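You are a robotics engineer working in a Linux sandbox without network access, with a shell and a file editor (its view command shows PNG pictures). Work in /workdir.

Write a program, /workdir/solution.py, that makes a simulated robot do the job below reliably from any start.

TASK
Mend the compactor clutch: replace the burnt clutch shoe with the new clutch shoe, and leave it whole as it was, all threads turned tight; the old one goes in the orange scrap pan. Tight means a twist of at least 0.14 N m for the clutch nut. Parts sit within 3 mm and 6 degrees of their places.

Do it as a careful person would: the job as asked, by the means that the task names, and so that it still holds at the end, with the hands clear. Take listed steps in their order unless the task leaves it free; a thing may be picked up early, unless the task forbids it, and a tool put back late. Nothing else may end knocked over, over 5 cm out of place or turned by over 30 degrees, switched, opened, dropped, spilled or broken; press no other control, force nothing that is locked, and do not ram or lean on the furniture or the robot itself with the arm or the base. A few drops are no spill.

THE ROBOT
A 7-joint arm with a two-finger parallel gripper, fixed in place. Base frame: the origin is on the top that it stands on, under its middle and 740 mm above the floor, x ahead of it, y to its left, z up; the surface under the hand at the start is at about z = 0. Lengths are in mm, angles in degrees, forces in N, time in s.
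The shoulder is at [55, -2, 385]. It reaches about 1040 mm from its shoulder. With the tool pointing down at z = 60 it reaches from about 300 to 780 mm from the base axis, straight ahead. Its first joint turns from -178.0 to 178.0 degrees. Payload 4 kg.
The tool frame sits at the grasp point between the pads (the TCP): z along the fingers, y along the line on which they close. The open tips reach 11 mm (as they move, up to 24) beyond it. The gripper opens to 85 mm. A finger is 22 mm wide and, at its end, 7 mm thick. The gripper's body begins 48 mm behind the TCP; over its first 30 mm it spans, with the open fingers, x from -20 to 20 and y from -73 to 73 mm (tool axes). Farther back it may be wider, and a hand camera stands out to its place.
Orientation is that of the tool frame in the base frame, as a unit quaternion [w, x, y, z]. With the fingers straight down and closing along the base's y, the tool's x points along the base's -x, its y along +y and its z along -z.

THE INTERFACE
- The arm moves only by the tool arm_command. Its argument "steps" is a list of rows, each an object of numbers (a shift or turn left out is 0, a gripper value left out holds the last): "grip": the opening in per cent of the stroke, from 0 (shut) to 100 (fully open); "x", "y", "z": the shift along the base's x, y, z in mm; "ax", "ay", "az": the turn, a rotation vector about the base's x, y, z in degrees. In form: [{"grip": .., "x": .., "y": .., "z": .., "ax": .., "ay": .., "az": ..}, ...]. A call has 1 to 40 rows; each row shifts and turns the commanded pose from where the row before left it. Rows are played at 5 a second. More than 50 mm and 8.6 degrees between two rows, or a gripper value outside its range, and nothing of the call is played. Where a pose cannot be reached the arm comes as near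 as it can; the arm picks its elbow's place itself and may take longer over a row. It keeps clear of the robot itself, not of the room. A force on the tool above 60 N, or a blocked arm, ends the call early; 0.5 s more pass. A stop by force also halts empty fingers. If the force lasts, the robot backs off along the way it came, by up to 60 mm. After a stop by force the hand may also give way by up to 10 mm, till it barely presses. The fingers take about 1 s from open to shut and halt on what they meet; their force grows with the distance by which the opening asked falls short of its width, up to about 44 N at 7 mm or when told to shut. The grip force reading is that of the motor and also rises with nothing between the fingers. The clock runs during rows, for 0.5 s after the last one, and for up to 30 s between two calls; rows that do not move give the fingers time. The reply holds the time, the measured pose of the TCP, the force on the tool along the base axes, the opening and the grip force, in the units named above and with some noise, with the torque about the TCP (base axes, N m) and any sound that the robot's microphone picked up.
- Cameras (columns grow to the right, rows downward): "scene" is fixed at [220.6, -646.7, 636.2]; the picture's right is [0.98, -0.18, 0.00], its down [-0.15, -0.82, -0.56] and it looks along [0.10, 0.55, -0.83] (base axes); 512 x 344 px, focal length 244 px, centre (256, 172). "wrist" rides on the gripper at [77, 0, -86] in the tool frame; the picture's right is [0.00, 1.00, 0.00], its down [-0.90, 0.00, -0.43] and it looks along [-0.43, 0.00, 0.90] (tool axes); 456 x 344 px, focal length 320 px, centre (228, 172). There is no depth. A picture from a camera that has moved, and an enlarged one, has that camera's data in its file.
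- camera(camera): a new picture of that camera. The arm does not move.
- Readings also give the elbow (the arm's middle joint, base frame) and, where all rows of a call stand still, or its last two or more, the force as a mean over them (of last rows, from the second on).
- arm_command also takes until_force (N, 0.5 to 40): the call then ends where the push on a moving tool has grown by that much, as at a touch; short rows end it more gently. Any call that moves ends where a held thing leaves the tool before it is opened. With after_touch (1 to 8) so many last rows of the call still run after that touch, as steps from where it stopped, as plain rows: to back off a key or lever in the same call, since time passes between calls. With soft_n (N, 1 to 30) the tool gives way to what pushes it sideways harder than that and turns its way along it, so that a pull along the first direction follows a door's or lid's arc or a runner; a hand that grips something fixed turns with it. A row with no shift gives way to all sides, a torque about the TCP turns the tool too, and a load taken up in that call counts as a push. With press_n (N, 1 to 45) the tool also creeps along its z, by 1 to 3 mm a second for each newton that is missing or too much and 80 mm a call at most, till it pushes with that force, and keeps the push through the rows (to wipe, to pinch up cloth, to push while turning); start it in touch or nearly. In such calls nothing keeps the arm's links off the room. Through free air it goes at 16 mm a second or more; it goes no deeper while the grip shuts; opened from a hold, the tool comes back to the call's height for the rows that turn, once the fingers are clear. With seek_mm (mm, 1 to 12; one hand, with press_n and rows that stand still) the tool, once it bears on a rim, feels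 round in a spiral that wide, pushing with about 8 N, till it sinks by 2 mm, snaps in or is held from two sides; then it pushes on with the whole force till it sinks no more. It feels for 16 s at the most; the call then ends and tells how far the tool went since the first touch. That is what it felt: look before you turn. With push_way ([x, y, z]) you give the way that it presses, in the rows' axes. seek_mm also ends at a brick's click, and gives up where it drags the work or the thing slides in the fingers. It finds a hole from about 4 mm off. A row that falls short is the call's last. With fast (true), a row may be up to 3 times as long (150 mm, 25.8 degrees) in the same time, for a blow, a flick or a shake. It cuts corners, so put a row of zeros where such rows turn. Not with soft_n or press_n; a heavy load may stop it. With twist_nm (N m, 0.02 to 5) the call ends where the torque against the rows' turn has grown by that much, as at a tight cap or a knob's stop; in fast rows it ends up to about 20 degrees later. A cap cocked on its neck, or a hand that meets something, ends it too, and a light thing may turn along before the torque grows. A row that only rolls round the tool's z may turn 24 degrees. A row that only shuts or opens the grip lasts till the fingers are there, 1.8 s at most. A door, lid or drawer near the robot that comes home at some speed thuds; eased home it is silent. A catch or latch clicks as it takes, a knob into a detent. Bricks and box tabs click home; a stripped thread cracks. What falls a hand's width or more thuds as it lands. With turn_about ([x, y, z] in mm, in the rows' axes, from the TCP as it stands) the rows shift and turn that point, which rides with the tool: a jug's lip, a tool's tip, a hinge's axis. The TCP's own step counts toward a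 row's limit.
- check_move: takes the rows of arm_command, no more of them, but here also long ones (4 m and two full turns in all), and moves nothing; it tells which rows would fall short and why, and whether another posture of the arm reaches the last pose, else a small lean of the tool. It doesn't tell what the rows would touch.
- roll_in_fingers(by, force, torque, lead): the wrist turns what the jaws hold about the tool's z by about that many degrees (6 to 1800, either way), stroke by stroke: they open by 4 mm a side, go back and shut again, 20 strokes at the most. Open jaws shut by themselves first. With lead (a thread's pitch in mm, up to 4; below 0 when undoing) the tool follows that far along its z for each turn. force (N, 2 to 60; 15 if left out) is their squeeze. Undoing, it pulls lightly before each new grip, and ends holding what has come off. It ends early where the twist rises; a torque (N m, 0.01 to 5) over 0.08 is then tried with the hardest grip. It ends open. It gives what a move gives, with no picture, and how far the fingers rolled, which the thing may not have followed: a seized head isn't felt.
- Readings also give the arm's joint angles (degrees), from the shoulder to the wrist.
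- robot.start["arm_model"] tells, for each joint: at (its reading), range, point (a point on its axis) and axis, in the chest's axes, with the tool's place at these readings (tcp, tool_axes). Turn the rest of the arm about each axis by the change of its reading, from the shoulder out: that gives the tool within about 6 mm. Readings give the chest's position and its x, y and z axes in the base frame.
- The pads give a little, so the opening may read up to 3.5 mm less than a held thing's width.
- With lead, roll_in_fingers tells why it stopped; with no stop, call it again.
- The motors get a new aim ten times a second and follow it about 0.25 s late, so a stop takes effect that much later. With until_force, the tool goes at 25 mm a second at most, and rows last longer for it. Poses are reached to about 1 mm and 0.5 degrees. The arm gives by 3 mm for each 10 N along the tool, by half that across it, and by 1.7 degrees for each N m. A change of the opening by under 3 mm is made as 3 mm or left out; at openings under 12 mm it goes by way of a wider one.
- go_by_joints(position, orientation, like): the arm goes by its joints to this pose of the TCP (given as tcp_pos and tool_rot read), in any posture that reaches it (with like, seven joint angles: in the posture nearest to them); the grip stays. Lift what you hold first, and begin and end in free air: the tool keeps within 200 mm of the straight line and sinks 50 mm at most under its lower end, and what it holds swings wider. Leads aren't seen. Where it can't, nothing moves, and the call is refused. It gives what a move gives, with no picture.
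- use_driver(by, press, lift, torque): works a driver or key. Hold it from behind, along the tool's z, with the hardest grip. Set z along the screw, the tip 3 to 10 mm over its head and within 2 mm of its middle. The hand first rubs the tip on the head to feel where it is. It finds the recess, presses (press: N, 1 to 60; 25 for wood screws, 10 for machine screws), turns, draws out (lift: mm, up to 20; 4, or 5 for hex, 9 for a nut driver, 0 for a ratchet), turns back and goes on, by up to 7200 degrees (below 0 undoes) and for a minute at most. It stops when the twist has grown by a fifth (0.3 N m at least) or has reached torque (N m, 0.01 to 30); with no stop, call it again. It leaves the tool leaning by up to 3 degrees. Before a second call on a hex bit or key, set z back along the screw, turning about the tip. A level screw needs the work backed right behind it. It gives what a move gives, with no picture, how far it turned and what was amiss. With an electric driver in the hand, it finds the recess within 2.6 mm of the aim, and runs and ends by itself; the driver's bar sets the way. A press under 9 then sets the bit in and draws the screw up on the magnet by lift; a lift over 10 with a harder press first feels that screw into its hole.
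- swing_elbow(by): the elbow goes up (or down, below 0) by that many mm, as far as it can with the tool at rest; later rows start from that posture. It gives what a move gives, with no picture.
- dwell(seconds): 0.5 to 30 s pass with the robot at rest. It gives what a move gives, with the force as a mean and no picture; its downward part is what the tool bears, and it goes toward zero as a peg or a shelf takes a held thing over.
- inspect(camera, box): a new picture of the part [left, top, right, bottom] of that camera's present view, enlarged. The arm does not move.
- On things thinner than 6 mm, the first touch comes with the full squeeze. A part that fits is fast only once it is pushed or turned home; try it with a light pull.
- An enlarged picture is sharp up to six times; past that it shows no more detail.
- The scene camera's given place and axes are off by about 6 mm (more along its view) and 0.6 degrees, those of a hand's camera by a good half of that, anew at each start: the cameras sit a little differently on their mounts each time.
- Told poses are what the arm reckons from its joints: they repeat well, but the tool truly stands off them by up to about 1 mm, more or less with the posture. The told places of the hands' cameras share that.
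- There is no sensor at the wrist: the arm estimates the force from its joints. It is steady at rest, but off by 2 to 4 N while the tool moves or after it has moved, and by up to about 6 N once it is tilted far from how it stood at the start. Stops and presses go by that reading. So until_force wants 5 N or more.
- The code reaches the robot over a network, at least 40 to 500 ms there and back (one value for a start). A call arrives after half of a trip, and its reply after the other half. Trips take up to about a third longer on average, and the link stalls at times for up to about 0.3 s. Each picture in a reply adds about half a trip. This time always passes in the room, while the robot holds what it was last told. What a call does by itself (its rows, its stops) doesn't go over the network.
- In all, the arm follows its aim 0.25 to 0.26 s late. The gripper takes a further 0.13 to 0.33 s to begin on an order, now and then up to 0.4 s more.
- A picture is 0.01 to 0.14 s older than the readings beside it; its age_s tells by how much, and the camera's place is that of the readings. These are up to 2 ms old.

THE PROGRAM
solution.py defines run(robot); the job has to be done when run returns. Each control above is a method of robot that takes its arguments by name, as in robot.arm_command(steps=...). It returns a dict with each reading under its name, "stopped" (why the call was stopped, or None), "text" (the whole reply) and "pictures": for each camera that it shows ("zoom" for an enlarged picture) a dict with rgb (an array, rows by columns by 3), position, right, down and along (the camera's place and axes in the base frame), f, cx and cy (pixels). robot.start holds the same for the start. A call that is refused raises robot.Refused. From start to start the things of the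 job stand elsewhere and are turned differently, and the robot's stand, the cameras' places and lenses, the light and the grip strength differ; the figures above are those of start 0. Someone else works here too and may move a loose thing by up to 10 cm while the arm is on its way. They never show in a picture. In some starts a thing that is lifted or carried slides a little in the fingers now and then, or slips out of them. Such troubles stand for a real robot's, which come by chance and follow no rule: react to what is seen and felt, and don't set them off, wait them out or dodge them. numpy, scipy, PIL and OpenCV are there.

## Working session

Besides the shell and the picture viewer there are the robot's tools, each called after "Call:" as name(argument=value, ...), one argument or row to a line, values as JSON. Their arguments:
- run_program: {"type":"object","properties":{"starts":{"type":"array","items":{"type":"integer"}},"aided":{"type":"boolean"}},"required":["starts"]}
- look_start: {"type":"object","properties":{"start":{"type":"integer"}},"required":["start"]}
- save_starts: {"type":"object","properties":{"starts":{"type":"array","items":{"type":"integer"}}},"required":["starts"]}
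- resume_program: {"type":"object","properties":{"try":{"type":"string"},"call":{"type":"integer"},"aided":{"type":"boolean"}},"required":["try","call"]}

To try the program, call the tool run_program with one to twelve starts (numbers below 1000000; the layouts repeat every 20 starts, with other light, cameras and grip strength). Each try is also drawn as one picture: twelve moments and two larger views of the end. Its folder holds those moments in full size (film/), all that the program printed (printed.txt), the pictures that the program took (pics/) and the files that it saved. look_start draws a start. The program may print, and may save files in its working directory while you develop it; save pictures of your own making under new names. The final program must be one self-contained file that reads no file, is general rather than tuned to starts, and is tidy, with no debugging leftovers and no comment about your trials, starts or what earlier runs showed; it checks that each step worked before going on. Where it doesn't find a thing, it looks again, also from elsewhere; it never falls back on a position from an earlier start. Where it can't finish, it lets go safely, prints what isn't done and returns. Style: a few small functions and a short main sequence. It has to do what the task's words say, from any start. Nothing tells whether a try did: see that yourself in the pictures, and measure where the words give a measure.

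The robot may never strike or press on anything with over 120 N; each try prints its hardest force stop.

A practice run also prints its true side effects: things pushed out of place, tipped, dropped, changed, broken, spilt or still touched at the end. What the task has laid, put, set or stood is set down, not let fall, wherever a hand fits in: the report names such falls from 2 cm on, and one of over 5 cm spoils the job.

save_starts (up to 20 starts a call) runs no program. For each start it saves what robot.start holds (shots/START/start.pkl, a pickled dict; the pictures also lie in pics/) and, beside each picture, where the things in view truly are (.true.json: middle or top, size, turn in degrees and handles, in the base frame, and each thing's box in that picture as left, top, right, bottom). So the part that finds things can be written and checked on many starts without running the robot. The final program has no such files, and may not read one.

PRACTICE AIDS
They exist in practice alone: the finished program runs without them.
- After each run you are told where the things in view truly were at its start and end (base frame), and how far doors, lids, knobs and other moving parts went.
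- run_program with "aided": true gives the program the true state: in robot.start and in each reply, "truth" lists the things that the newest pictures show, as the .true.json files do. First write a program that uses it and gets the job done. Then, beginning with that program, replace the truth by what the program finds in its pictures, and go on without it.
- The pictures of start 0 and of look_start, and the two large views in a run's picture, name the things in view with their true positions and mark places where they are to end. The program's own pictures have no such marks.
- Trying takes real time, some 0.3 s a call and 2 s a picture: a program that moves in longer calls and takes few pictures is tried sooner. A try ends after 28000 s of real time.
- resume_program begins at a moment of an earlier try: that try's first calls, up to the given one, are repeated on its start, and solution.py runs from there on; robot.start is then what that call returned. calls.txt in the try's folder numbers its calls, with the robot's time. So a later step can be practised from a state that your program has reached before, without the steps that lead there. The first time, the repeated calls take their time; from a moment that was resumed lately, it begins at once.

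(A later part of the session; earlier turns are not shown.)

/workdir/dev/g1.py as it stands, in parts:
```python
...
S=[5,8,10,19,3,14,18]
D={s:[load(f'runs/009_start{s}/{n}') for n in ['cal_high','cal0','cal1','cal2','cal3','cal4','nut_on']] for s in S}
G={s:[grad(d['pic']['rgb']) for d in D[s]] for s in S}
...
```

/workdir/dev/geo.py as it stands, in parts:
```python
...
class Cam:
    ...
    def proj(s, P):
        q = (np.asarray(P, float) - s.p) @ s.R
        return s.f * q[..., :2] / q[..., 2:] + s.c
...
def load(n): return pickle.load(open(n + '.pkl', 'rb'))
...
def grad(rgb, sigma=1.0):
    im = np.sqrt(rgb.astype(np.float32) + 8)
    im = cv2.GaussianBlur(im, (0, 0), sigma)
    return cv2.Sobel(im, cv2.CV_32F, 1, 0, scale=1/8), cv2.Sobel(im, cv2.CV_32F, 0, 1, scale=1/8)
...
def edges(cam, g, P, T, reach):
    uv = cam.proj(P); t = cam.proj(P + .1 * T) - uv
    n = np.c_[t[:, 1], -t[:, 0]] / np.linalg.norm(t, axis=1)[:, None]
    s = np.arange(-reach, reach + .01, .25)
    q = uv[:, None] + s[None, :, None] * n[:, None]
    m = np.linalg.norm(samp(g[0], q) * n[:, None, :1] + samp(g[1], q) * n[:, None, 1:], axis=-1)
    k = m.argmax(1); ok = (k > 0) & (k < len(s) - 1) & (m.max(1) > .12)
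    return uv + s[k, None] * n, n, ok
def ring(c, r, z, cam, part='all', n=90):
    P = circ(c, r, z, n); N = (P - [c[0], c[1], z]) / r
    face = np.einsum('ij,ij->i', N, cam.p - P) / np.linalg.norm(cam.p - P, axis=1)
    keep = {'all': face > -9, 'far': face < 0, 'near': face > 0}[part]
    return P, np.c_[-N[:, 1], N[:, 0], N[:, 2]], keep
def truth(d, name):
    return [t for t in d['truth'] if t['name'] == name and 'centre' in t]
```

```bash
cd /workdir; cat > dev/g2.py <<'EOF'
import sys; sys.path.insert(0,'dev')
from geo import *
from scipy.optimize import minimize
from scipy.ndimage import maximum_filter
X=pickle.load(open('dev/corr0.pkl','rb'))
def score(cam,g,P,T,keep):
    P,T=P[keep],T[keep]
    uv = cam.proj(P); t = cam.proj(P + .1 * T) - uv
    t/=np.linalg.norm(t, axis=1)[:, None]; n = np.c_[t[:, 1], -t[:, 0]]
    u=uv.astype(np.float32)[None]
    gx=cv2.remap(g[0],u,None,cv2.INTER_LINEAR)[0]; gy=cv2.remap(g[1],u,None,cv2.INTER_LINEAR)[0]
    a=np.linalg.norm(gx*n[:,:1]+gy*n[:,1:],axis=1); b=np.linalg.norm(gx*t[:,:1]+gy*t[:,1:],axis=1)
    return ((a-b)/(np.hypot(a,b)+.4)).mean()
def scan(title,names,name,rs,zs,ref,S=(5,8,10,19,3,14,18)):
    V=[]
    for s in S:
        for n in names:
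            d=load(f'runs/009_start{s}/{n}'); cam=Cam(d['pic'],X[s][:6]); g=grad(cam.rgb)
            t=truth(d,name)[0]; c=np.array(t['centre'],float); c[2]=t['foot_top_z'][0]
            f=lambda c:-sum(score(cam,g,*ring(c,r,c[2]+z,cam,p)) for r,z,p in ref)
            best=min(((f(c+[a,b,0]),a,b) for a in np.arange(-2.5,2.6,.25) for b in np.arange(-2.5,2.6,.25)))
            c+=[best[1],best[2],0]; V.append((cam,g,c))
    print('==',title)
    for part in ('far','near'):
        M=np.array([[np.mean([score(cam,g,*ring(c,r,c[2]+z,cam,part,40)) for cam,g,c in V]) for r in rs] for z in zs])
        pk=np.argwhere((M==maximum_filter(M,5))&(M>.17))
        print(part,[(round(float(rs[j]),2),round(float(zs[i]),2),round(float(M[i,j]),2)) for i,j in sorted(pk,key=lambda p:-M[p[0],p[1]])[:9]])
A=np.arange
if __name__=='__main__':
    scan('washer',['washer_hover','washer_at'],'thick clutch washer',np.r_[A(5.5,8.6,.2),A(15,16.6,.2)],A(-1,9.1,.4),[(16,7.6,'far'),(16,0,'near')])
    scan('nut',['nut_hover','nut_at'],'clutch nut',A(5,8.3,.15),A(7,12.1,.25),[(6.2,10,'near'),(7.3,10.8,'all')])
    scan('keeper',['plate_hover','plate_at'],'shoe keeper plate',np.r_[A(9,12,.25),A(15,16.6,.25),A(48,50,.25)],A(-1,15.1,.5),[(49,3,'far'),(16,14,'far'),(49,0,'near')])
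    scan('drum',['drum_hover','drum_at'],'clutch drum',np.r_[A(9,12,.25),A(25,26.6,.25),A(57,62,.25)],np.r_[A(27,39,.5),A(45,52.1,.5)],[(26,50.6,'far'),(61,31,'far')])
    scan('shaft',['washer_on','nut_on'],'thick clutch washer',A(3.5,7,.15),A(16,24,.4),[(16,7.6,'far'),(26,-.3,'far')])
EOF
time python3 dev/g2.py
```

```text
== washer
far [(16.2, 7.4, 0.56), (7.5, 8.2, 0.54), (6.5, 7.0, 0.54), (6.3, 1.4, 0.28)]
near [(7.5, 7.8, 0.53), (15.6, 7.8, 0.49), (16.0, 0.2, 0.47)]
== nut
far [(6.2, 10.0, 0.74), (7.25, 11.0, 0.59), (8.3, 12.0, 0.26)]
near [(7.25, 11.0, 0.72), (6.2, 10.0, 0.67), (8.3, 9.75, 0.25), (6.65, 7.0, 0.25), (8.3, 7.0, 0.25), (7.7, 8.5, 0.24)]
== keeper
far [(10.5, 12.5, 0.73), (49.0, 2.5, 0.45), (9.0, 3.0, 0.32), (15.0, 6.0, 0.29), (16.0, 14.0, 0.22)]
near [(10.25, 14.0, 0.78), (49.25, 2.0, 0.68), (49.0, 0.5, 0.68), (15.25, 11.5, 0.57), (16.0, 2.5, 0.48), (11.75, 5.5, 0.29)]
== drum
far [(25.75, 51.0, 0.79), (10.25, 50.0, 0.78), (60.5, 31.0, 0.46), (58.25, 33.0, 0.38), (9.25, 33.5, 0.33)]
near [(10.0, 50.5, 0.83), (26.0, 35.0, 0.74), (25.75, 49.0, 0.73), (58.0, 31.0, 0.48), (58.25, 33.5, 0.47), (58.5, 36.5, 0.47), (61.0, 34.5, 0.44), (60.75, 32.0, 0.44), (59.5, 46.5, 0.31)]
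== shaft
far [(4.85, 21.6, 0.76), (5.9, 19.6, 0.59), (6.95, 19.6, 0.36), (6.8, 22.8, 0.24)]
near [(4.7, 21.6, 0.63), (5.9, 18.8, 0.43), (6.95, 18.4, 0.37), (6.2, 17.2, 0.36)]
real	0m18.243s
user	0m18.221s
sys	0m0.130s
```

```bash
cd /workdir; cat > dev/g3.py <<'EOF'
import sys; sys.path.insert(0,'dev')
from geo import *
S=[5,8,10,19,3,14,18]
N=['cal_high','cal0','cal1','cal2','cal3','cal4','nut_on']
D={s:[load(f'runs/009_start{s}/{n}') for n in N] for s in S}
G={s:[grad(d['pic']['rgb']) for d in D[s]] for s in S}
C={s:np.array(truth(D[s][0],'clutch drum')[0]['centre'][:2]) for s in S}
X=pickle.load(open('dev/corr0.pkl','rb'))
circles=[(60.9,76,'far'),(25.9,95.8,'far'),(16,103.5,'far'),(58.2,78.5,'near'),(61,76,'near'),(4.8,117.5,'all'),(26,80,'near'),(25.8,94,'near')]
cz=np.array([c[:2] for c in circles]); cz0=cz.copy()
x=np.r_[np.concatenate([X[s] for s in S]),cz.ravel()]
for reach in (3,2,1.5,1.5,1.5):
    obs=[]
    for i,s in enumerate(S):
      xs=x[8*i:8*i+8]; cz=x[8*len(S):].reshape(-1,2)
      for d,g in zip(D[s],G[s]):
        cam=Cam(d['pic'],xs[:6]); L=[]
        for j,(_,_,part) in enumerate(circles):
            P,T,keep=ring(xs[6:],*cz[j],cam,part,48)
            e,n,ok=edges(cam,g,P,T,reach*max(1,cam.f/600)); ok&=keep
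            L.append(np.c_[np.full(ok.sum(),j),T[ok,1],-T[ok,0],e[ok],n[ok]])
        obs.append((i,d,np.vstack(L)))
    def res(x):
        cz=x[8*len(S):].reshape(-1,2); o=[]
        for i,d,L in obs:
            xs=x[8*i:8*i+8]; j=L[:,0].astype(int)
            P=np.c_[xs[6:]+cz[j,:1]*L[:,1:3],cz[j,1]]
            o.append(((Cam(d['pic'],xs[:6]).proj(P)-L[:,3:5])*L[:,5:7]).sum(1)*400/d['pic']['f'])
        for i in range(len(S)): o+=[x[8*i:8*i+3]/3,x[8*i+3:8*i+6]/.4*3]
        return np.concatenate(o+[np.full(50,(cz[1,1]-95.8)*5)])
    r=least_squares(res,x,loss='soft_l1',f_scale=.5,max_nfev=12); x=r.x
print(x[8*len(S):].reshape(-1,2).tolist(), np.median(abs(r.fun)))
for i,s in enumerate(S): X[s]=x[8*i:8*i+8]; print(s,X[s][:6],X[s][6:]-C[s])
pickle.dump(X,open('dev/corr0.pkl','wb'))
EOF
time python3 dev/g3.py; python3 dev/g2.py
cat > dev/g4.py <<'EOF'
import sys; sys.path.insert(0,'dev')
from geo import *
X=pickle.load(open('dev/corr0.pkl','rb'))
def rect(s,n,name,z,half,sc,near=None,yaw=None,step=5,off=0):
    d=load(f'runs/009_start{s}/{n}'); cam=Cam(d['pic'],X[s][:6])
    T=truth(d,name); t=min(T,key=lambda t:np.linalg.norm(np.array(t['centre'])-d['tcp']))
    c=np.array(t['centre'][:2]); a=np.radians(t['yaw'])
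    if off: c=X[s][6:]+off*np.array([np.cos(a),np.sin(a)])
    g=(np.arange(int(2*half*sc))+.5)/sc-half; x,y=np.meshgrid(g,-g)
    P=np.stack([c[0]+x*np.cos(a)-y*np.sin(a),c[1]+x*np.sin(a)+y*np.cos(a),np.full_like(x,z)],-1)
    uv=cam.proj(P).astype(np.float32); im=cv2.remap(cam.rgb,uv[...,0],uv[...,1],cv2.INTER_CUBIC)
    o=im.copy()
    for k in range(-int(half//step)*step,int(half)+1,step):
        q=int((k+half)*sc); col=(255,255,0) if k==0 else (0,255,0)
        cv2.line(o,(q,0),(q,9999),col); cv2.line(o,(0,q),(9999,q),col)
    return cv2.addWeighted(im,.7,o,.3,0)
ims=[rect(19,'shoe_hover','clutch shoe',18,42,7.5),rect(19,'burnt_hover','burnt clutch shoe',62,42,7.5,off=43),rect(19,'cal_high','clutch drum',8,84,3.75,step=10)]
cv2.imwrite('dev/a.png',np.hstack(ims)[...,::-1])
EOF
python3 dev/g4.py
```

```text
[[60.31537796975541, 75.8370904626942], [25.74667726945516, 95.80011283044931], [15.743026395948306, 103.80232931969756], [57.88752202920205, 78.36753087025849], [60.464544944970136, 78.1527130128565], [5.140055673871658, 118.07357286482389], [26.177884974639014, 81.46559422399977], [25.546697356729656, 94.11854345439933]] 0.34985941452769453
5 [ 1.92  1.99  8.25 -0.18  0.04  0.01] [-0.01 -0.94]
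8 [-0.95  1.09 -2.23 -0.04 -0.03 -0.01] [-0.79  0.95]
10 [-1.59 -0.33  0.36 -0.25 -0.25 -0.06] [-1.31  0.4 ]
19 [ 1.85  0.6   5.61 -0.19 -0.06 -0.03] [-0.93  1.  ]
3 [ 0.22 -0.34  5.71 -0.05  0.07  0.03] [0.85 1.24]
14 [ 1.1  -1.88  7.54 -0.16 -0.03 -0.02] [-1.13 -0.67]
18 [-0.52  2.67 -6.8   0.23 -0.2  -0.  ] [-1.16  1.03]
== washer
far [(16.0, 7.4, 0.57), (6.5, 6.6, 0.56), (7.5, 7.8, 0.56), (6.1, 1.4, 0.28)]
near [(7.5, 7.8, 0.55), (15.6, 7.8, 0.51), (16.0, 0.2, 0.49)]
== nut
far [(6.2, 9.75, 0.75), (7.25, 11.0, 0.59), (8.3, 12.0, 0.28)]
near [(7.25, 11.0, 0.69), (6.2, 9.75, 0.69), (6.65, 7.0, 0.24), (8.3, 9.75, 0.24), (8.3, 7.0, 0.24)]
== keeper
far [(10.5, 12.0, 0.75), (48.75, 2.0, 0.47), (9.0, 2.5, 0.33), (15.0, 5.0, 0.3), (16.25, 13.5, 0.23)]
near [(10.25, 13.5, 0.79), (49.0, 0.5, 0.67), (49.25, 2.0, 0.67), (15.25, 11.0, 0.58), (16.0, 2.0, 0.51), (11.75, 5.0, 0.29)]
== drum
far [(25.5, 51.0, 0.79), (10.25, 49.5, 0.78), (60.25, 31.0, 0.46), (57.75, 33.5, 0.38), (9.25, 33.5, 0.33)]
near [(10.0, 50.5, 0.84), (26.0, 35.5, 0.73), (25.5, 48.5, 0.73), (57.75, 32.0, 0.48), (58.0, 35.5, 0.48), (60.5, 33.5, 0.44), (60.25, 30.5, 0.44), (60.75, 35.5, 0.44), (60.0, 28.5, 0.43)]
== shaft
far [(4.7, 21.6, 0.75), (5.9, 19.6, 0.59), (6.95, 19.6, 0.37), (6.5, 23.2, 0.24)]
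near [(4.85, 21.6, 0.63), (5.9, 18.8, 0.44), (6.95, 18.4, 0.37), (6.2, 17.2, 0.35)]
real	0m8.803s
user	0m12.467s
sys	0m0.273s
```

View /workdir/dev/a.png

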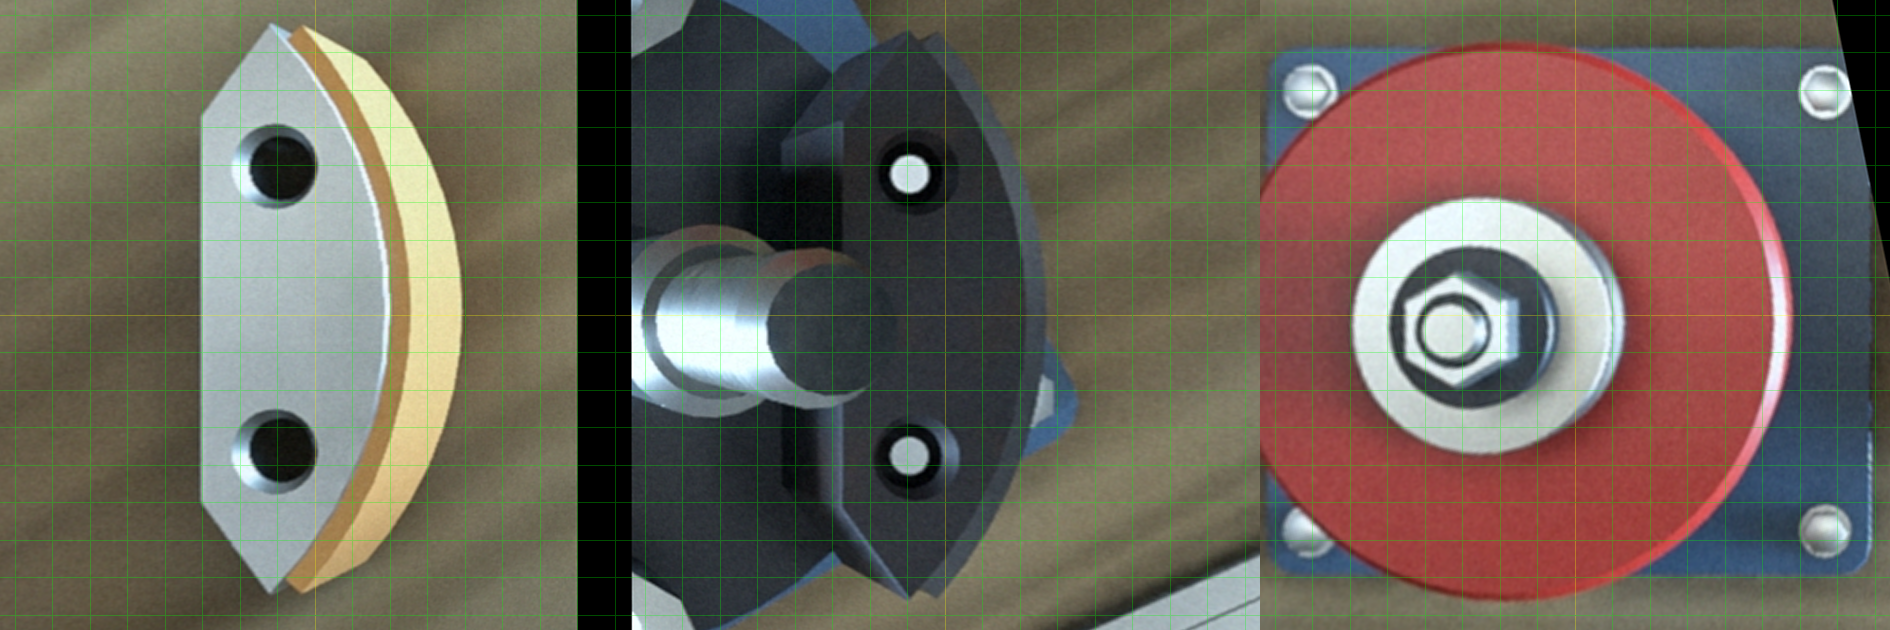

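```bash
cd /workdir; ls; ls dev; cat dev/lib0.py; cat dev/proto.py
```

```text
dev
pics
runs
shots
solution.py
start0
a.png
collect.py
corr0.pkl
g1.py
g2.py
g3.py
g4.py
geo.py
lib0.py
m0.png
m1.png
m2.png
m3.png
mont.py
proto.py
import numpy as np, os, pickle
from scipy.spatial.transform import Rotation as Rot
np.set_printoptions(precision=2, suppress=True, linewidth=200)

def quat_R(q): return Rot.from_quat([q[1], q[2], q[3], q[0]]).as_matrix()
def R_quat(R):
    q = Rot.from_matrix(R).as_quat(); return [float(q[3]), float(q[0]), float(q[1]), float(q[2])]
def down_R(yaw, tilt=(0., 0.)):
    """camera on the side 'yaw' of the tool; tilt is a rotation vector in tool x, y"""
    return Rot.from_euler('z', yaw, degrees=True).as_matrix() @ np.diag([1., -1., -1.]) @ Rot.from_rotvec([tilt[0], tilt[1], 0], degrees=True).as_matrix()
def wrap(a, p=360.): return (a + p/2) % p - p/2
def azim(p): return np.degrees(np.arctan2(p[1], p[0] - 60))
def split_R(R):
    q = Rot.from_matrix(R @ np.diag([1., -1., -1.])).as_quat()
    yaw = wrap(np.degrees(2 * np.arctan2(q[2], q[3])))
    return yaw, Rot.from_matrix(down_R(yaw).T @ R).as_rotvec(degrees=True)[:2]

class Arm:
    def __init__(s, robot):
        s.r = robot; s.last = robot.start; s.sync()
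    def note(s, rep, tag=''):
        if 'tcp_pos' in rep: s.last = rep
        L = rep['text'].split('\n')
        known = ('clock','tcp_pos','tool_rot','force','torque','grip_width','finger_force','joint angles','elbow','chest','joints allow','mean force')
        extra = [l for l in L if not l.startswith(known) and l != rep['stopped']]
        yaw, tilt = split_R(quat_R(rep['tool_rot']))
        print('%-10s t=%.1f p=%s yaw=%.1f tl=%s F=%s T=%s w=%.1f ff=%.1f q=%s' % (tag, rep['clock'], rep['tcp_pos'], yaw, tilt.round(1), rep.get('mean force', rep['force']), rep['torque'], rep['grip_width'], rep['finger_force'], np.round(rep['joint angles']).astype(int)), 'STOP:%s' % rep['stopped'][:200].replace('the force on the tool changed by as much as was asked; the commanded pose now lies on the row\'s line, as far along as the tool got', 'touch') if rep['stopped'] else '', extra or '')
        if 'out of reach' in rep['text']: raise RuntimeError('short')
        return rep
    def sync(s):
        s.p = np.array(s.last['tcp_pos'], float)
        yaw, s.tilt = split_R(quat_R(s.last['tool_rot']))
        e = azim(s.p) + s.last['joint angles'][6]
        s.yaw = e + wrap(yaw - e)
    def move(s, p=None, yaw=None, tilt=(0, 0), grip=None, step=40., astep=8., tag='move', hold=0, **kw):
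        p = s.p if p is None else np.array(p, float)
        yaw = s.yaw if yaw is None else azim(p) + wrap(yaw - azim(p))
        tilt = np.array(tilt, float)
        n = int(max(1, np.ceil(np.linalg.norm(p - s.p) / step), np.ceil(np.hypot(yaw - s.yaw, np.linalg.norm(tilt - s.tilt)) / astep)))
        Rs = [down_R(s.yaw + (yaw - s.yaw) * k / n, s.tilt + (tilt - s.tilt) * k / n) for k in range(n + 1)]
        rows = [dict(zip(['x', 'y', 'z', 'ax', 'ay', 'az'], map(float, np.r_[(p - s.p) / n, Rot.from_matrix(b @ a.T).as_rotvec(degrees=True)]))) for a, b in zip(Rs, Rs[1:])]
        if grip is not None: rows[0]['grip'] = float(grip / 85 * 100)
        rows += [{'x': 0}] * hold
        while rows:
            rep = s.note(s.r.arm_command(steps=rows[:40], **kw), tag); rows = rows[40:]
            if rep['stopped']: s.sync(); return rep
        s.p, s.yaw, s.tilt = p, yaw, tilt
        return rep
    def rel(s, d, **kw): return s.move(s.p + np.array(d, float), tilt=s.tilt, **kw)
    def grip(s, mm, **kw):
        return s.note(s.r.arm_command(steps=[{'grip': float(np.clip(mm / 85 * 100, 0, 100))}], **kw), 'grip %.1f' % mm)
    def joints(s, p, yaw):
        az = azim(p)
        like = [az, 25, 0, 90, 0, 65, wrap(yaw - az)]
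        rep = s.note(s.r.go_by_joints(position=[float(v) for v in p], orientation=R_quat(down_R(yaw)), like=[float(v) for v in like]), 'joints')
        s.sync(); return rep
    def pic(s, name, box=None, cam='wrist'):
        rep = s.r.camera(camera=cam) if box is None else s.r.inspect(camera=cam, box=[int(b) for b in box])
        pic = rep['pictures'][cam if box is None else 'zoom']
        pickle.dump(dict(pic=pic, tcp=s.last['tcp_pos'], rot=s.last['tool_rot'], w=s.last['grip_width'], truth=rep.get('truth')), open(name + '.pkl', 'wb'))
        from PIL import Image; Image.fromarray(pic['rgb']).save(name + '.png')
        return rep
def show(rep, *names):
    for t in rep.get('truth') or []:
        if 'leaflet' not in t['name'] and 'pan' not in t['name'] and (not names or any(n in t['name'] for n in names)): print('      ', t['name'], t['centre'], t['size'], 'yaw', t['yaw'], 'tilt', t['tilt'], t['foot_top_z'], {k: v for k, v in t.items() if k not in ('name','centre','size','yaw','tilt','foot_top_z')} or '')

def putdown(a, xy, z, w, yaw):
    a.move([xy[0], xy[1], a.p[2]], yaw)
    a.move([xy[0], xy[1], z + 6])
    a.move([xy[0], xy[1], z - 4], step=1, until_force=5, tag='touch')
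    a.grip(w); a.sync()
    a.rel([0, 0, 40])

def U(deg): return np.array([np.cos(np.radians(deg)), np.sin(np.radians(deg)), 0.])
def thing(rep, name, near=None):
    L = [t for t in rep['truth'] if t['name'] == name and 'centre' in t]
    if near is not None: L.sort(key=lambda t: np.linalg.norm(np.array(t['centre']) - near))
    return L[0] if L else None
def inhand(a, name, tag):
    t = thing(a.last, name, a.p)
    if t is None: print('   INHAND', tag, name, 'not seen'); return None
    d = np.array(t['centre']) - a.last['tcp_pos']
    print('   INHAND', tag, name, (down_R(a.yaw).T @ d).round(1), 'yaw', round(wrap(t['yaw'] - a.yaw)), 'tilt', t['tilt'], 'w', a.last['grip_width'])
    return d
def look(a):
    rep = a.r.camera(camera='wrist'); a.last = dict(a.last, truth=rep['truth']); return rep

def park(a, name, c, zg, w, spot, zfloor, yaw, clear):
    a.move(c + [0, 0, 160], yaw, grip=w + 12)
    a.move(c + [0, 0, zg], step=15)
    a.grip(0); look(a); inhand(a, name, 'gripped')
    a.move(c + [0, 0, clear], step=8); inhand(a, name, 'lifted')
    a.move(spot + [0, 0, clear]); inhand(a, name, 'carried')
    a.move(spot + [0, 0, zg - zfloor + 6]); inhand(a, name, 'lowered')
    a.move(spot + [0, 0, zg - zfloor - 4], step=1, until_force=5, tag='touch')
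    a.grip(w + 12); a.move(spot + [0, 0, 160])

def fetch(a, name, c, zg, w, spot, zfloor, yaw, clear, release=True):
    a.move(spot + [0, 0, 160], yaw, grip=w + 12); look(a)
    t = thing(a.last, name); print('   FOUND', name, t['centre'], 'parked', spot, t['tilt'])
    spot = np.array(t['centre'][:2] + [0])
    a.move(spot + [0, 0, 160]); a.move(spot + [0, 0, zg - zfloor], step=25)
    t = thing(a.last, name); print('   AT', name, t['centre'], 'parked', spot, t['tilt'])
    a.grip(0); inhand(a, name, 'gripped')
    a.move(spot + [0, 0, clear]); inhand(a, name, 'lifted')
    a.move(c + [0, 0, clear]); d = inhand(a, name, 'carried')
    d[2] = 0
    if np.linalg.norm(d) < 1.5: d *= 0
    a.move(c - d + [0, 0, zg - 4], step=3, until_force=8, tag='insert'); inhand(a, name, 'inserted')
    if release:
        a.grip(w + 12); a.move(c + [0, 0, 160])

def run(robot):
    a = Arm(robot)
    t = thing(robot.start, 'clutch drum'); c = np.array(t['centre'][:2] + [0.]); by = t['yaw']
    az = azim(c)
    a.move([a.p[0], a.p[1], 420]); a.joints(c - 80 * U(by + 90) + [0, 0, 420], az)
    rep = look(a); show(rep)
    sh = np.array(thing(robot.start, 'clutch shoe')['centre'])
    pan = [t for t in rep['truth'] + robot.start['truth'] if 'pan' in t['name']]
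    pan = np.array(pan[0].get('top', pan[0].get('centre'))) if pan else c + 230 * U(by)
    print('PAN', pan)
    obst = [(c, 100), (sh, 45), (pan, 100)]
    spots = {}
    for name, r in (('drum', 65), ('keeper', 55), ('washer', 35), ('nut', 35)):
        best = min((c + x * U(by) + y * U(by + 90) for x in range(-300, 301, 10) for y in range(-260 + r, 20, 10)),
                   key=lambda p: np.linalg.norm(p - c) + 1e4 * (not 330 < np.linalg.norm(p[:2] - [60, 0]) < 680) + 1e4 * any(np.linalg.norm((p - o)[:2]) < r + q + 15 for o, q in obst))
        spots[name] = best; obst.append((best, r))
    print(spots)
    y0 = az + 90 + wrap(by + 30 - az - 90, 60)
    y0 = az + wrap(by + 30 - az, 60)
    a.move(c + [0, 0, 160], y0, grip=32)
    a.move(c + [0, 0, 130], step=10)
    for k in range(6):
        r = a.note(robot.roll_in_fingers(by=-1800, force=20, lead=-1.75), 'roll')
        if r['finger_force'] > 5: break
    a.sync(); look(a); inhand(a, 'clutch nut', 'off')
    a.move(c + [0, 0, 165], step=8); inhand(a, 'clutch nut', 'lifted')
    a.move(spots['nut'] + [0, 0, 165], y0); inhand(a, 'clutch nut', 'carried')
    a.move(spots['nut'] + [0, 0, 32]); inhand(a, 'clutch nut', 'lowered')
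    a.move(spots['nut'] + [0, 0, 20], step=1, until_force=5, tag='touch'); a.grip(32); a.move(spots['nut'] + [0, 0, 160])
    park(a, 'thick clutch washer', c, 121.5, 32, spots['washer'], 96, az, 155)
    park(a, 'clutch drum', c, 101, 52, spots['drum'], 45, az, 182)
    park(a, 'shoe keeper plate', c, 91.5, 32, spots['keeper'], 62, az, 155)
    a.move(c + [0, 0, 160], az); rep = look(a); show(rep, 'shoe')
    t = thing(rep, 'burnt clutch shoe'); sy = t['yaw']; seat = c + 40 * U(sy)
    yy = az + wrap(sy - az, 180); flip = round(wrap(yy - sy) / 180) % 2
    pp = pan * [1, 1, 0]
    if np.linalg.norm(pp[:2] - [60, 0]) < 300: pp = pp + 25 * U(azim(pp))
    a.move(seat + [0, 0, 160], yy, grip=85); a.move(seat + [0, 0, 62], step=15); a.grip(0); inhand(a, 'burnt clutch shoe', 'gripped')
    a.move(seat + [0, 0, 145], step=8); inhand(a, 'burnt clutch shoe', 'lifted')
    a.move(pp + [0, 0, 145], azim(pp) + wrap(by + 90 - azim(pp), 180)); inhand(a, 'burnt clutch shoe', 'carried')
    a.move(pp + [0, 0, 28]); inhand(a, 'burnt clutch shoe', 'lowered')
    a.move(pp + [0, 0, 15], step=1, until_force=5, tag='touch'); a.grip(85); a.move(pp + [0, 0, 160])
    a.move(sh * [1, 1, 0] + [0, 0, 160], az); look(a)
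    t = thing(a.last, 'clutch shoe', sh); print('   FOUND shoe', t, sh)
    g = np.array(t['centre'][:2] + [0]) - 3 * U(t['yaw'])
    y1 = azim(g) + wrap(t['yaw'] - azim(g), 180)
    a.move(g + [0, 0, 160], y1); a.move(g + [0, 0, 18], step=25); print('   AT', thing(a.last, 'clutch shoe', sh))
    a.grip(0); inhand(a, 'clutch shoe', 'gripped')
    a.move(g + [0, 0, 145]); inhand(a, 'clutch shoe', 'lifted')
    a.move(seat + [0, 0, 145], y1 + sy - t['yaw']); inhand(a, 'clutch shoe', 'carried')
    a.move(seat + [0, 0, 85], step=15); inhand(a, 'clutch shoe', 'lowered')
    a.move(seat + [0, 0, 56], step=2, until_force=8, tag='insert'); inhand(a, 'clutch shoe', 'inserted')
    a.grip(85); a.move(seat + [0, 0, 160])
    fetch(a, 'shoe keeper plate', c, 91.5, 32, spots['keeper'], 62, az, 155)
    fetch(a, 'clutch drum', c, 101, 52, spots['drum'], 45, az, 182)
    fetch(a, 'thick clutch washer', c, 121.5, 32, spots['washer'], 96, az, 155)
    fetch(a, 'clutch nut', c, 130, 19, spots['nut'], 104, y0, 155, release=False)
    for k in range(6):
        r = a.note(robot.roll_in_fingers(by=1800, force=20, lead=1.75, torque=0.3), 'roll'); show(r, 'nut')
        if r['stopped']: break
    a.sync(); a.move(c + [0, 0, 200]); show(look(a))
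```

```bash
cd /workdir; cat dev/geo.py; cat dev/collect.py; cat dev/g1.py; cat dev/mont.py; ls runs; ls runs/009_start5 | head -100
```

```text
import pickle, numpy as np, cv2, sys
from scipy.spatial.transform import Rotation as Rot
from scipy.optimize import least_squares
from scipy.ndimage import map_coordinates, gaussian_filter
np.set_printoptions(precision=2, suppress=True, linewidth=200)
class Cam:
    def __init__(s, pic, corr=np.zeros(6)):
        s.pic = pic; s.rgb = pic['rgb']
        R = np.array([pic['right'], pic['down'], pic['along']]).T
        u, _, vt = np.linalg.svd(R); R = u @ vt
        s.p = np.array(pic['position']) + R @ corr[:3]
        s.R = R @ Rot.from_rotvec(corr[3:], degrees=True).as_matrix()
        s.f, s.c = pic['f'], np.array([pic['cx'] - .5, pic['cy'] - .5])
    def proj(s, P):
        q = (np.asarray(P, float) - s.p) @ s.R
        return s.f * q[..., :2] / q[..., 2:] + s.c
    def back(s, uv, z):
        uv = np.asarray(uv, float)
        d = np.concatenate([(uv - s.c) / s.f, np.ones(uv.shape[:-1] + (1,))], -1) @ s.R.T
        return s.p + d * ((z - s.p[2]) / d[..., 2:])
def load(n): return pickle.load(open(n + '.pkl', 'rb'))
def circ(c, r, z, n=120):
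    a = np.linspace(0, 2*np.pi, n, endpoint=False)
    return np.c_[c[0] + r*np.cos(a), c[1] + r*np.sin(a), np.full(n, float(z))]
def ortho(cam, c, z, half, s):
    g = (np.arange(int(2*half*s)) + .5) / s - half
    X, Y = np.meshgrid(c[0] + g, c[1] - g)
    uv = cam.proj(np.stack([X, Y, np.full_like(X, z)], -1)).astype(np.float32)
    return cv2.remap(cam.rgb, uv[..., 0], uv[..., 1], cv2.INTER_CUBIC)

def grad(rgb, sigma=1.0):
    im = np.sqrt(rgb.astype(np.float32) + 8)
    im = cv2.GaussianBlur(im, (0, 0), sigma)
    return cv2.Sobel(im, cv2.CV_32F, 1, 0, scale=1/8), cv2.Sobel(im, cv2.CV_32F, 0, 1, scale=1/8)
def samp(im, uv):
    sh = uv.shape[:-1]; uv = uv.reshape(-1, 1, 2).astype(np.float32) if uv.ndim == 2 else uv.astype(np.float32)
    return np.stack([map_coordinates(im[..., k], [uv[..., 1], uv[..., 0]], order=1, cval=0) for k in range(3)], -1).reshape(sh + (3,))
def edges(cam, g, P, T, reach):
    uv = cam.proj(P); t = cam.proj(P + .1 * T) - uv
    n = np.c_[t[:, 1], -t[:, 0]] / np.linalg.norm(t, axis=1)[:, None]
    s = np.arange(-reach, reach + .01, .25)
    q = uv[:, None] + s[None, :, None] * n[:, None]
    m = np.linalg.norm(samp(g[0], q) * n[:, None, :1] + samp(g[1], q) * n[:, None, 1:], axis=-1)
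    k = m.argmax(1); ok = (k > 0) & (k < len(s) - 1) & (m.max(1) > .12)
    return uv + s[k, None] * n, n, ok
def ring(c, r, z, cam, part='all', n=90):
    P = circ(c, r, z, n); N = (P - [c[0], c[1], z]) / r
    face = np.einsum('ij,ij->i', N, cam.p - P) / np.linalg.norm(cam.p - P, axis=1)
    keep = {'all': face > -9, 'far': face < 0, 'near': face > 0}[part]
    return P, np.c_[-N[:, 1], N[:, 0], N[:, 2]], keep
def truth(d, name):
    return [t for t in d['truth'] if t['name'] == name and 'centre' in t]
import sys
def U(deg): return np.array([np.cos(np.radians(deg)), np.sin(np.radians(deg)), 0.])
def thing(rep, name, near=None):
    L = [t for t in rep['truth'] if t['name'] == name and 'centre' in t]
    if near is not None: L.sort(key=lambda t: np.linalg.norm(np.array(t['centre']) - near))
    return L[0] if L else None
def snap(a, name, P=None, r=None):
    box = None
    if P is not None:
        q = down_R(a.yaw, a.tilt).T @ (np.array(P) - a.p) - [77, 0, -86]
        x, y, z = q[1], q @ [-.905, 0, -.426], q @ [-.426, 0, .905]
        u, v = 228 + 320 * x / z, 172 + 320 * y / z
        h = min(172, max(29, 320 * r / z)); w = h * 456 / 344
        u = np.clip(u, w, 456 - w); v = np.clip(v, h, 344 - h)
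        box = [u - w, v - h, u + w, v + h]
    rep = a.pic(name, box); a.last = dict(a.last, truth=rep['truth']); return rep

def park(a, name, c, zg, w, spot, zfloor, yaw, clear, top, r):
    n = name.split()[-1]
    a.move(c + [0, 0, 160], yaw, grip=w + 12); snap(a, n + '_on', c + [0, 0, top], r)
    a.move(c + [0, 0, zg], step=15)
    a.grip(0)
    a.move(c + [0, 0, clear], step=8); snap(a, n + '_held', c + [0, 0, top + clear - zg], r)
    a.move(spot + [0, 0, clear])
    a.move(spot + [0, 0, zg - zfloor + 6]); snap(a, n + '_held2', spot + [0, 0, top - zfloor + 6], r)
    a.move(spot + [0, 0, zg - zfloor - 4], step=1, until_force=5, tag='touch')
    a.grip(w + 12); snap(a, n + '_at', spot + [0, 0, top - zfloor], r)
    a.move(spot + [0, 0, top - zfloor + 50]); snap(a, n + '_hover', spot + [0, 0, top - zfloor], r)
    a.move(spot + [0, 0, 160], grip=85); snap(a, n + '_160')

def survey(a, c, tag):
    az = azim(c); rad = np.linalg.norm(c[:2] - [60, 0])
    for k, (da, rr) in enumerate([(-20, rad + 20), (20, rad + 20), (0, 600)]):
        p = np.array([60, 0, 400]) + min(rr, 600) * U(az + da)
        a.move(p, az + da, (0, 15), grip=85); snap(a, '%s%d' % (tag, k))
    a.move(c + [0, 0, 400], az); snap(a, tag + '3')

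def run(robot):
    sys.stdout = open('log.txt', 'w', buffering=1)
    a = Arm(robot)
    t = thing(robot.start, 'clutch drum'); c = np.array(t['centre'][:2] + [0.]); by = t['yaw']
    az = azim(c)
    a.move([a.p[0], a.p[1], 400]); a.move(c + [0, 0, 400], az); a.joints(c + [0, 0, 400], az)
    survey(a, c, 'survey'); rep = a.last
    sh = np.array(thing(robot.start, 'clutch shoe')['centre'])
    pan = [t for t in rep['truth'] + robot.start['truth'] if 'pan' in t['name']]
    pan = np.array(pan[0].get('top', pan[0].get('centre'))) if pan else c + 230 * U(by)
    obst = [(c, 100), (sh, 45), (pan, 100)]
    spots = {}
    for name, r in (('drum', 65), ('keeper', 55), ('washer', 35), ('nut', 35)):
        best = min((c + x * U(by) + y * U(by + 90) for x in range(-300, 301, 10) for y in range(-260 + r, 20, 10)),
                   key=lambda p: np.linalg.norm(p - c) + 1e4 * (not 330 < np.linalg.norm(p[:2] - [60, 0]) < 680) + 1e4 * any(np.linalg.norm((p - o)[:2]) < r + q + 15 for o, q in obst))
        spots[name] = best; obst.append((best, r))
    a.move(c + [0, 0, 280], az); snap(a, 'cal_high', c + [0, 0, 60], 100)
    for k, d in enumerate((-120, -60, 60, 120, 0)):
        a.move(c + [0, 0, 160], az + d); snap(a, 'cal%d' % k, c + [0, 0, 80], 70)
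    snap(a, 'nut_on', c + [0, 0, 110], 22)
    y0 = az + wrap(by + 30 - az, 60)
    a.move(c + [0, 0, 160], y0, grip=32)
    a.move(c + [0, 0, 130], step=10)
    for k in range(6):
        r = a.note(robot.roll_in_fingers(by=-1800, force=20, lead=-1.75), 'roll')
        if r['finger_force'] > 5: break
    a.sync()
    a.move(c + [0, 0, 165], step=8)
    a.move(c + [0, 0, 165], y0); snap(a, 'nut_held', c + [0, 0, 148], 22)
    s = spots['nut']
    a.move(s + [0, 0, 165], y0)
    a.move(s + [0, 0, 32]); snap(a, 'nut_held2', s + [0, 0, 15], 22)
    a.move(s + [0, 0, 20], step=1, until_force=5, tag='touch'); a.grip(32); snap(a, 'nut_at', s + [0, 0, 9], 22)
    a.move(s + [0, 0, 61]); snap(a, 'nut_hover', s + [0, 0, 9], 22)
    a.move(s + [0, 0, 160], grip=85); snap(a, 'nut_160')
    park(a, 'thick clutch washer', c, 121.5, 32, spots['washer'], 96, az, 155, 104, 26)
    park(a, 'clutch drum', c, 101, 52, spots['drum'], 45, az, 182, 85, 70)
    park(a, 'shoe keeper plate', c, 91.5, 32, spots['keeper'], 62, az, 155, 70, 58)
    a.move(c + [0, 0, 160], az); rep = snap(a, 'hub', c + [0, 0, 62], 70)
    t = thing(rep, 'burnt clutch shoe'); sy = t['yaw']; seat = c + 40 * U(sy)
    yy = az + wrap(sy - az, 180)
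    pp = pan * [1, 1, 0]
    if np.linalg.norm(pp[:2] - [60, 0]) < 300:
        pp = pp + 8 * U(by) * np.sign(U(by) @ U(azim(pp))) + 25 * U(by + 90) * np.sign(U(by + 90) @ U(azim(pp)))
    a.move(seat + [0, 0, 160], yy, grip=85); a.move(seat + [0, 0, 100], step=15); snap(a, 'burnt_hover', seat + [0, 0, 62], 42)
    a.move(seat + [0, 0, 62], step=15); a.grip(0)
    a.move(seat + [0, 0, 145], step=8); snap(a, 'burnt_held', seat + [0, 0, 145], 42)
    a.move(pp + [0, 0, 145], azim(pp) + wrap(by + 90 - azim(pp), 180)); snap(a, 'pan145')
    a.move(pp + [0, 0, 70]); snap(a, 'pan70')
    a.move(pp + [0, 0, 28])
    a.move(pp + [0, 0, 15], step=1, until_force=5, tag='touch'); a.grip(83); a.move(pp + [0, 0, 160]); snap(a, 'pan160')
    a.move(seat + [0, 0, 160], yy, grip=85); a.move(seat + [0, 0, 100], step=15); snap(a, 'pins_hover', seat + [0, 0, 55], 42)
    a.move(seat + [0, 0, 160]); a.move(c + [0, 0, 160], az); snap(a, 'hub2', c + [0, 0, 62], 70)
    a.move(sh * [1, 1, 0] + [0, 0, 160], az); snap(a, 'shoe_160')
    t = thing(a.last, 'clutch shoe', sh)
    g = np.array(t['centre'][:2] + [0]) - 3 * U(t['yaw'])
    y1 = azim(g) + wrap(t['yaw'] - azim(g), 180)
    a.move(g + [0, 0, 160], y1); a.move(g + [0, 0, 60]); snap(a, 'shoe_hover', g + [0, 0, 18], 42)
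    if np.linalg.norm(np.array(thing(a.last, 'clutch shoe', sh)['centre']) - sh) < 3:
        a.move(g + [0, 0, 18], step=5, until_force=8); snap(a, 'shoe_at', g + [0, 0, 18], 42)
        a.grip(0)
        a.move(g + [0, 0, 145])
        a.move(seat + [0, 0, 145], y1 + sy - t['yaw'])
        a.move(seat + [0, 0, 90], step=15); snap(a, 'shoe_held', seat + [0, 0, 90], 42)
        a.move(seat + [0, 0, 56], step=2, until_force=8, tag='insert')
        a.grip(85); a.move(seat + [0, 0, 160])
    a.move([a.p[0], a.p[1], 200])
    a.move(c + [0, 0, 400], az)
    survey(a, c, 'later')
import sys; sys.path.insert(0,'dev')
from geo import *
S=[5,8,10,19,3,14,18]
D={s:[load(f'runs/009_start{s}/{n}') for n in ['cal_high','cal0','cal1','cal2','cal3','cal4','nut_on']] for s in S}
G={s:[grad(d['pic']['rgb']) for d in D[s]] for s in S}
C={s:np.array(truth(D[s][0],'clutch drum')[0]['centre'][:2]) for s in S}
circles=[(61,74,'far'),(26,95.7,'far'),(16,103.7,'far')]
corr={s:np.zeros(6) for s in S}
out={}
for s in S:
  x=np.r_[np.zeros(6),C[s]]
  for reach in (10,8,6,4,3,2,2):
    obs=[]
    for d,g in zip(D[s],G[s]):
        cam=Cam(d['pic'],x[:6])
        for r,z,part in circles:
            P,T,keep=ring(x[6:],r,z,cam,part)
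            e,n,ok=edges(cam,g,P,T,reach*max(1,cam.f/500)); ok&=keep
            obs.append((d,P[ok]-np.r_[x[6:],0],e[ok],n[ok]))
    def res(x):
        o=[((Cam(d['pic'],x[:6]).proj(P+np.r_[x[6:],0])-e)*n).sum(1)*400/d['pic']['f'] for d,P,e,n in obs]
        return np.concatenate(o+[x[:3]/3,x[3:6]/.4*3])
    r=least_squares(res,x,loss='soft_l1',f_scale=.5); x=r.x
  print(s,x[:6],x[6:]-C[s],np.median(abs(r.fun)),len(r.fun)); out[s]=x
pickle.dump(out,open('dev/corr0.pkl','wb'))
import sys
from PIL import Image, ImageDraw
out, cols, sc = sys.argv[1], int(sys.argv[2]), float(sys.argv[3])
fs = sys.argv[4:]
ims = [Image.open(f).convert('RGB') for f in fs]
ims = [i.resize((int(i.width*sc), int(i.height*sc)), Image.LANCZOS) for i in ims]
w = max(i.width for i in ims); h = max(i.height for i in ims)
m = Image.new('RGB', (w*cols, h*((len(ims)+cols-1)//cols)))
for k, i in enumerate(ims):
    ImageDraw.Draw(i).text((3,3), '/'.join(fs[k].split('/')[-3:]).replace('pics/',''), fill=(255,255,0))
    m.paste(i, ((k%cols)*w, (k//cols)*h))
m.save(out)
002_start11
003_start5
004_start5
005_start5
006_start5
007_start5
008_start1
008_start13
008_start17
008_start2
008_start5
008_start7
009_start10
009_start14
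009_start18
009_start19
009_start3
009_start4
009_start5
009_start8
burnt_held.pkl
burnt_held.png
burnt_hover.pkl
burnt_hover.png
cal0.pkl
cal0.png
cal1.pkl
cal1.png
cal2.pkl
cal2.png
cal3.pkl
cal3.png
cal4.pkl
cal4.png
cal_high.pkl
cal_high.png
calls.txt
drum_160.pkl
drum_160.png
drum_at.pkl
drum_at.png
drum_held.pkl
drum_held.png
drum_held2.pkl
drum_held2.png
drum_hover.pkl
drum_hover.png
drum_on.pkl
drum_on.png
film
film.png
hub.pkl
hub.png
hub2.pkl
hub2.png
later0.pkl
later0.png
later1.pkl
later1.png
later2.pkl
later2.png
later3.pkl
later3.png
log.txt
nut_160.pkl
nut_160.png
nut_at.pkl
nut_at.png
nut_held.pkl
nut_held.png
nut_held2.pkl
nut_held2.png
nut_hover.pkl
nut_hover.png
nut_on.pkl
nut_on.png
pan145.pkl
pan145.png
pan160.pkl
pan160.png
pan70.pkl
pan70.png
pics
pins_hover.pkl
pins_hover.png
plate_160.pkl
plate_160.png
plate_at.pkl
plate_at.png
plate_held.pkl
plate_held.png
plate_held2.pkl
plate_held2.png
plate_hover.pkl
plate_hover.png
plate_on.pkl
plate_on.png
printed.txt
shoe_160.pkl
shoe_160.png
shoe_hover.pkl
shoe_hover.png
solution.py
survey0.pkl
survey0.png
survey1.pkl
survey1.png
survey2.pkl
survey2.png
survey3.pkl
survey3.png
washer_160.pkl
washer_160.png
washer_at.pkl
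washer_at.png
washer_held.pkl
washer_held.png
washer_held2.pkl
washer_held2.png
washer_hover.pkl
```

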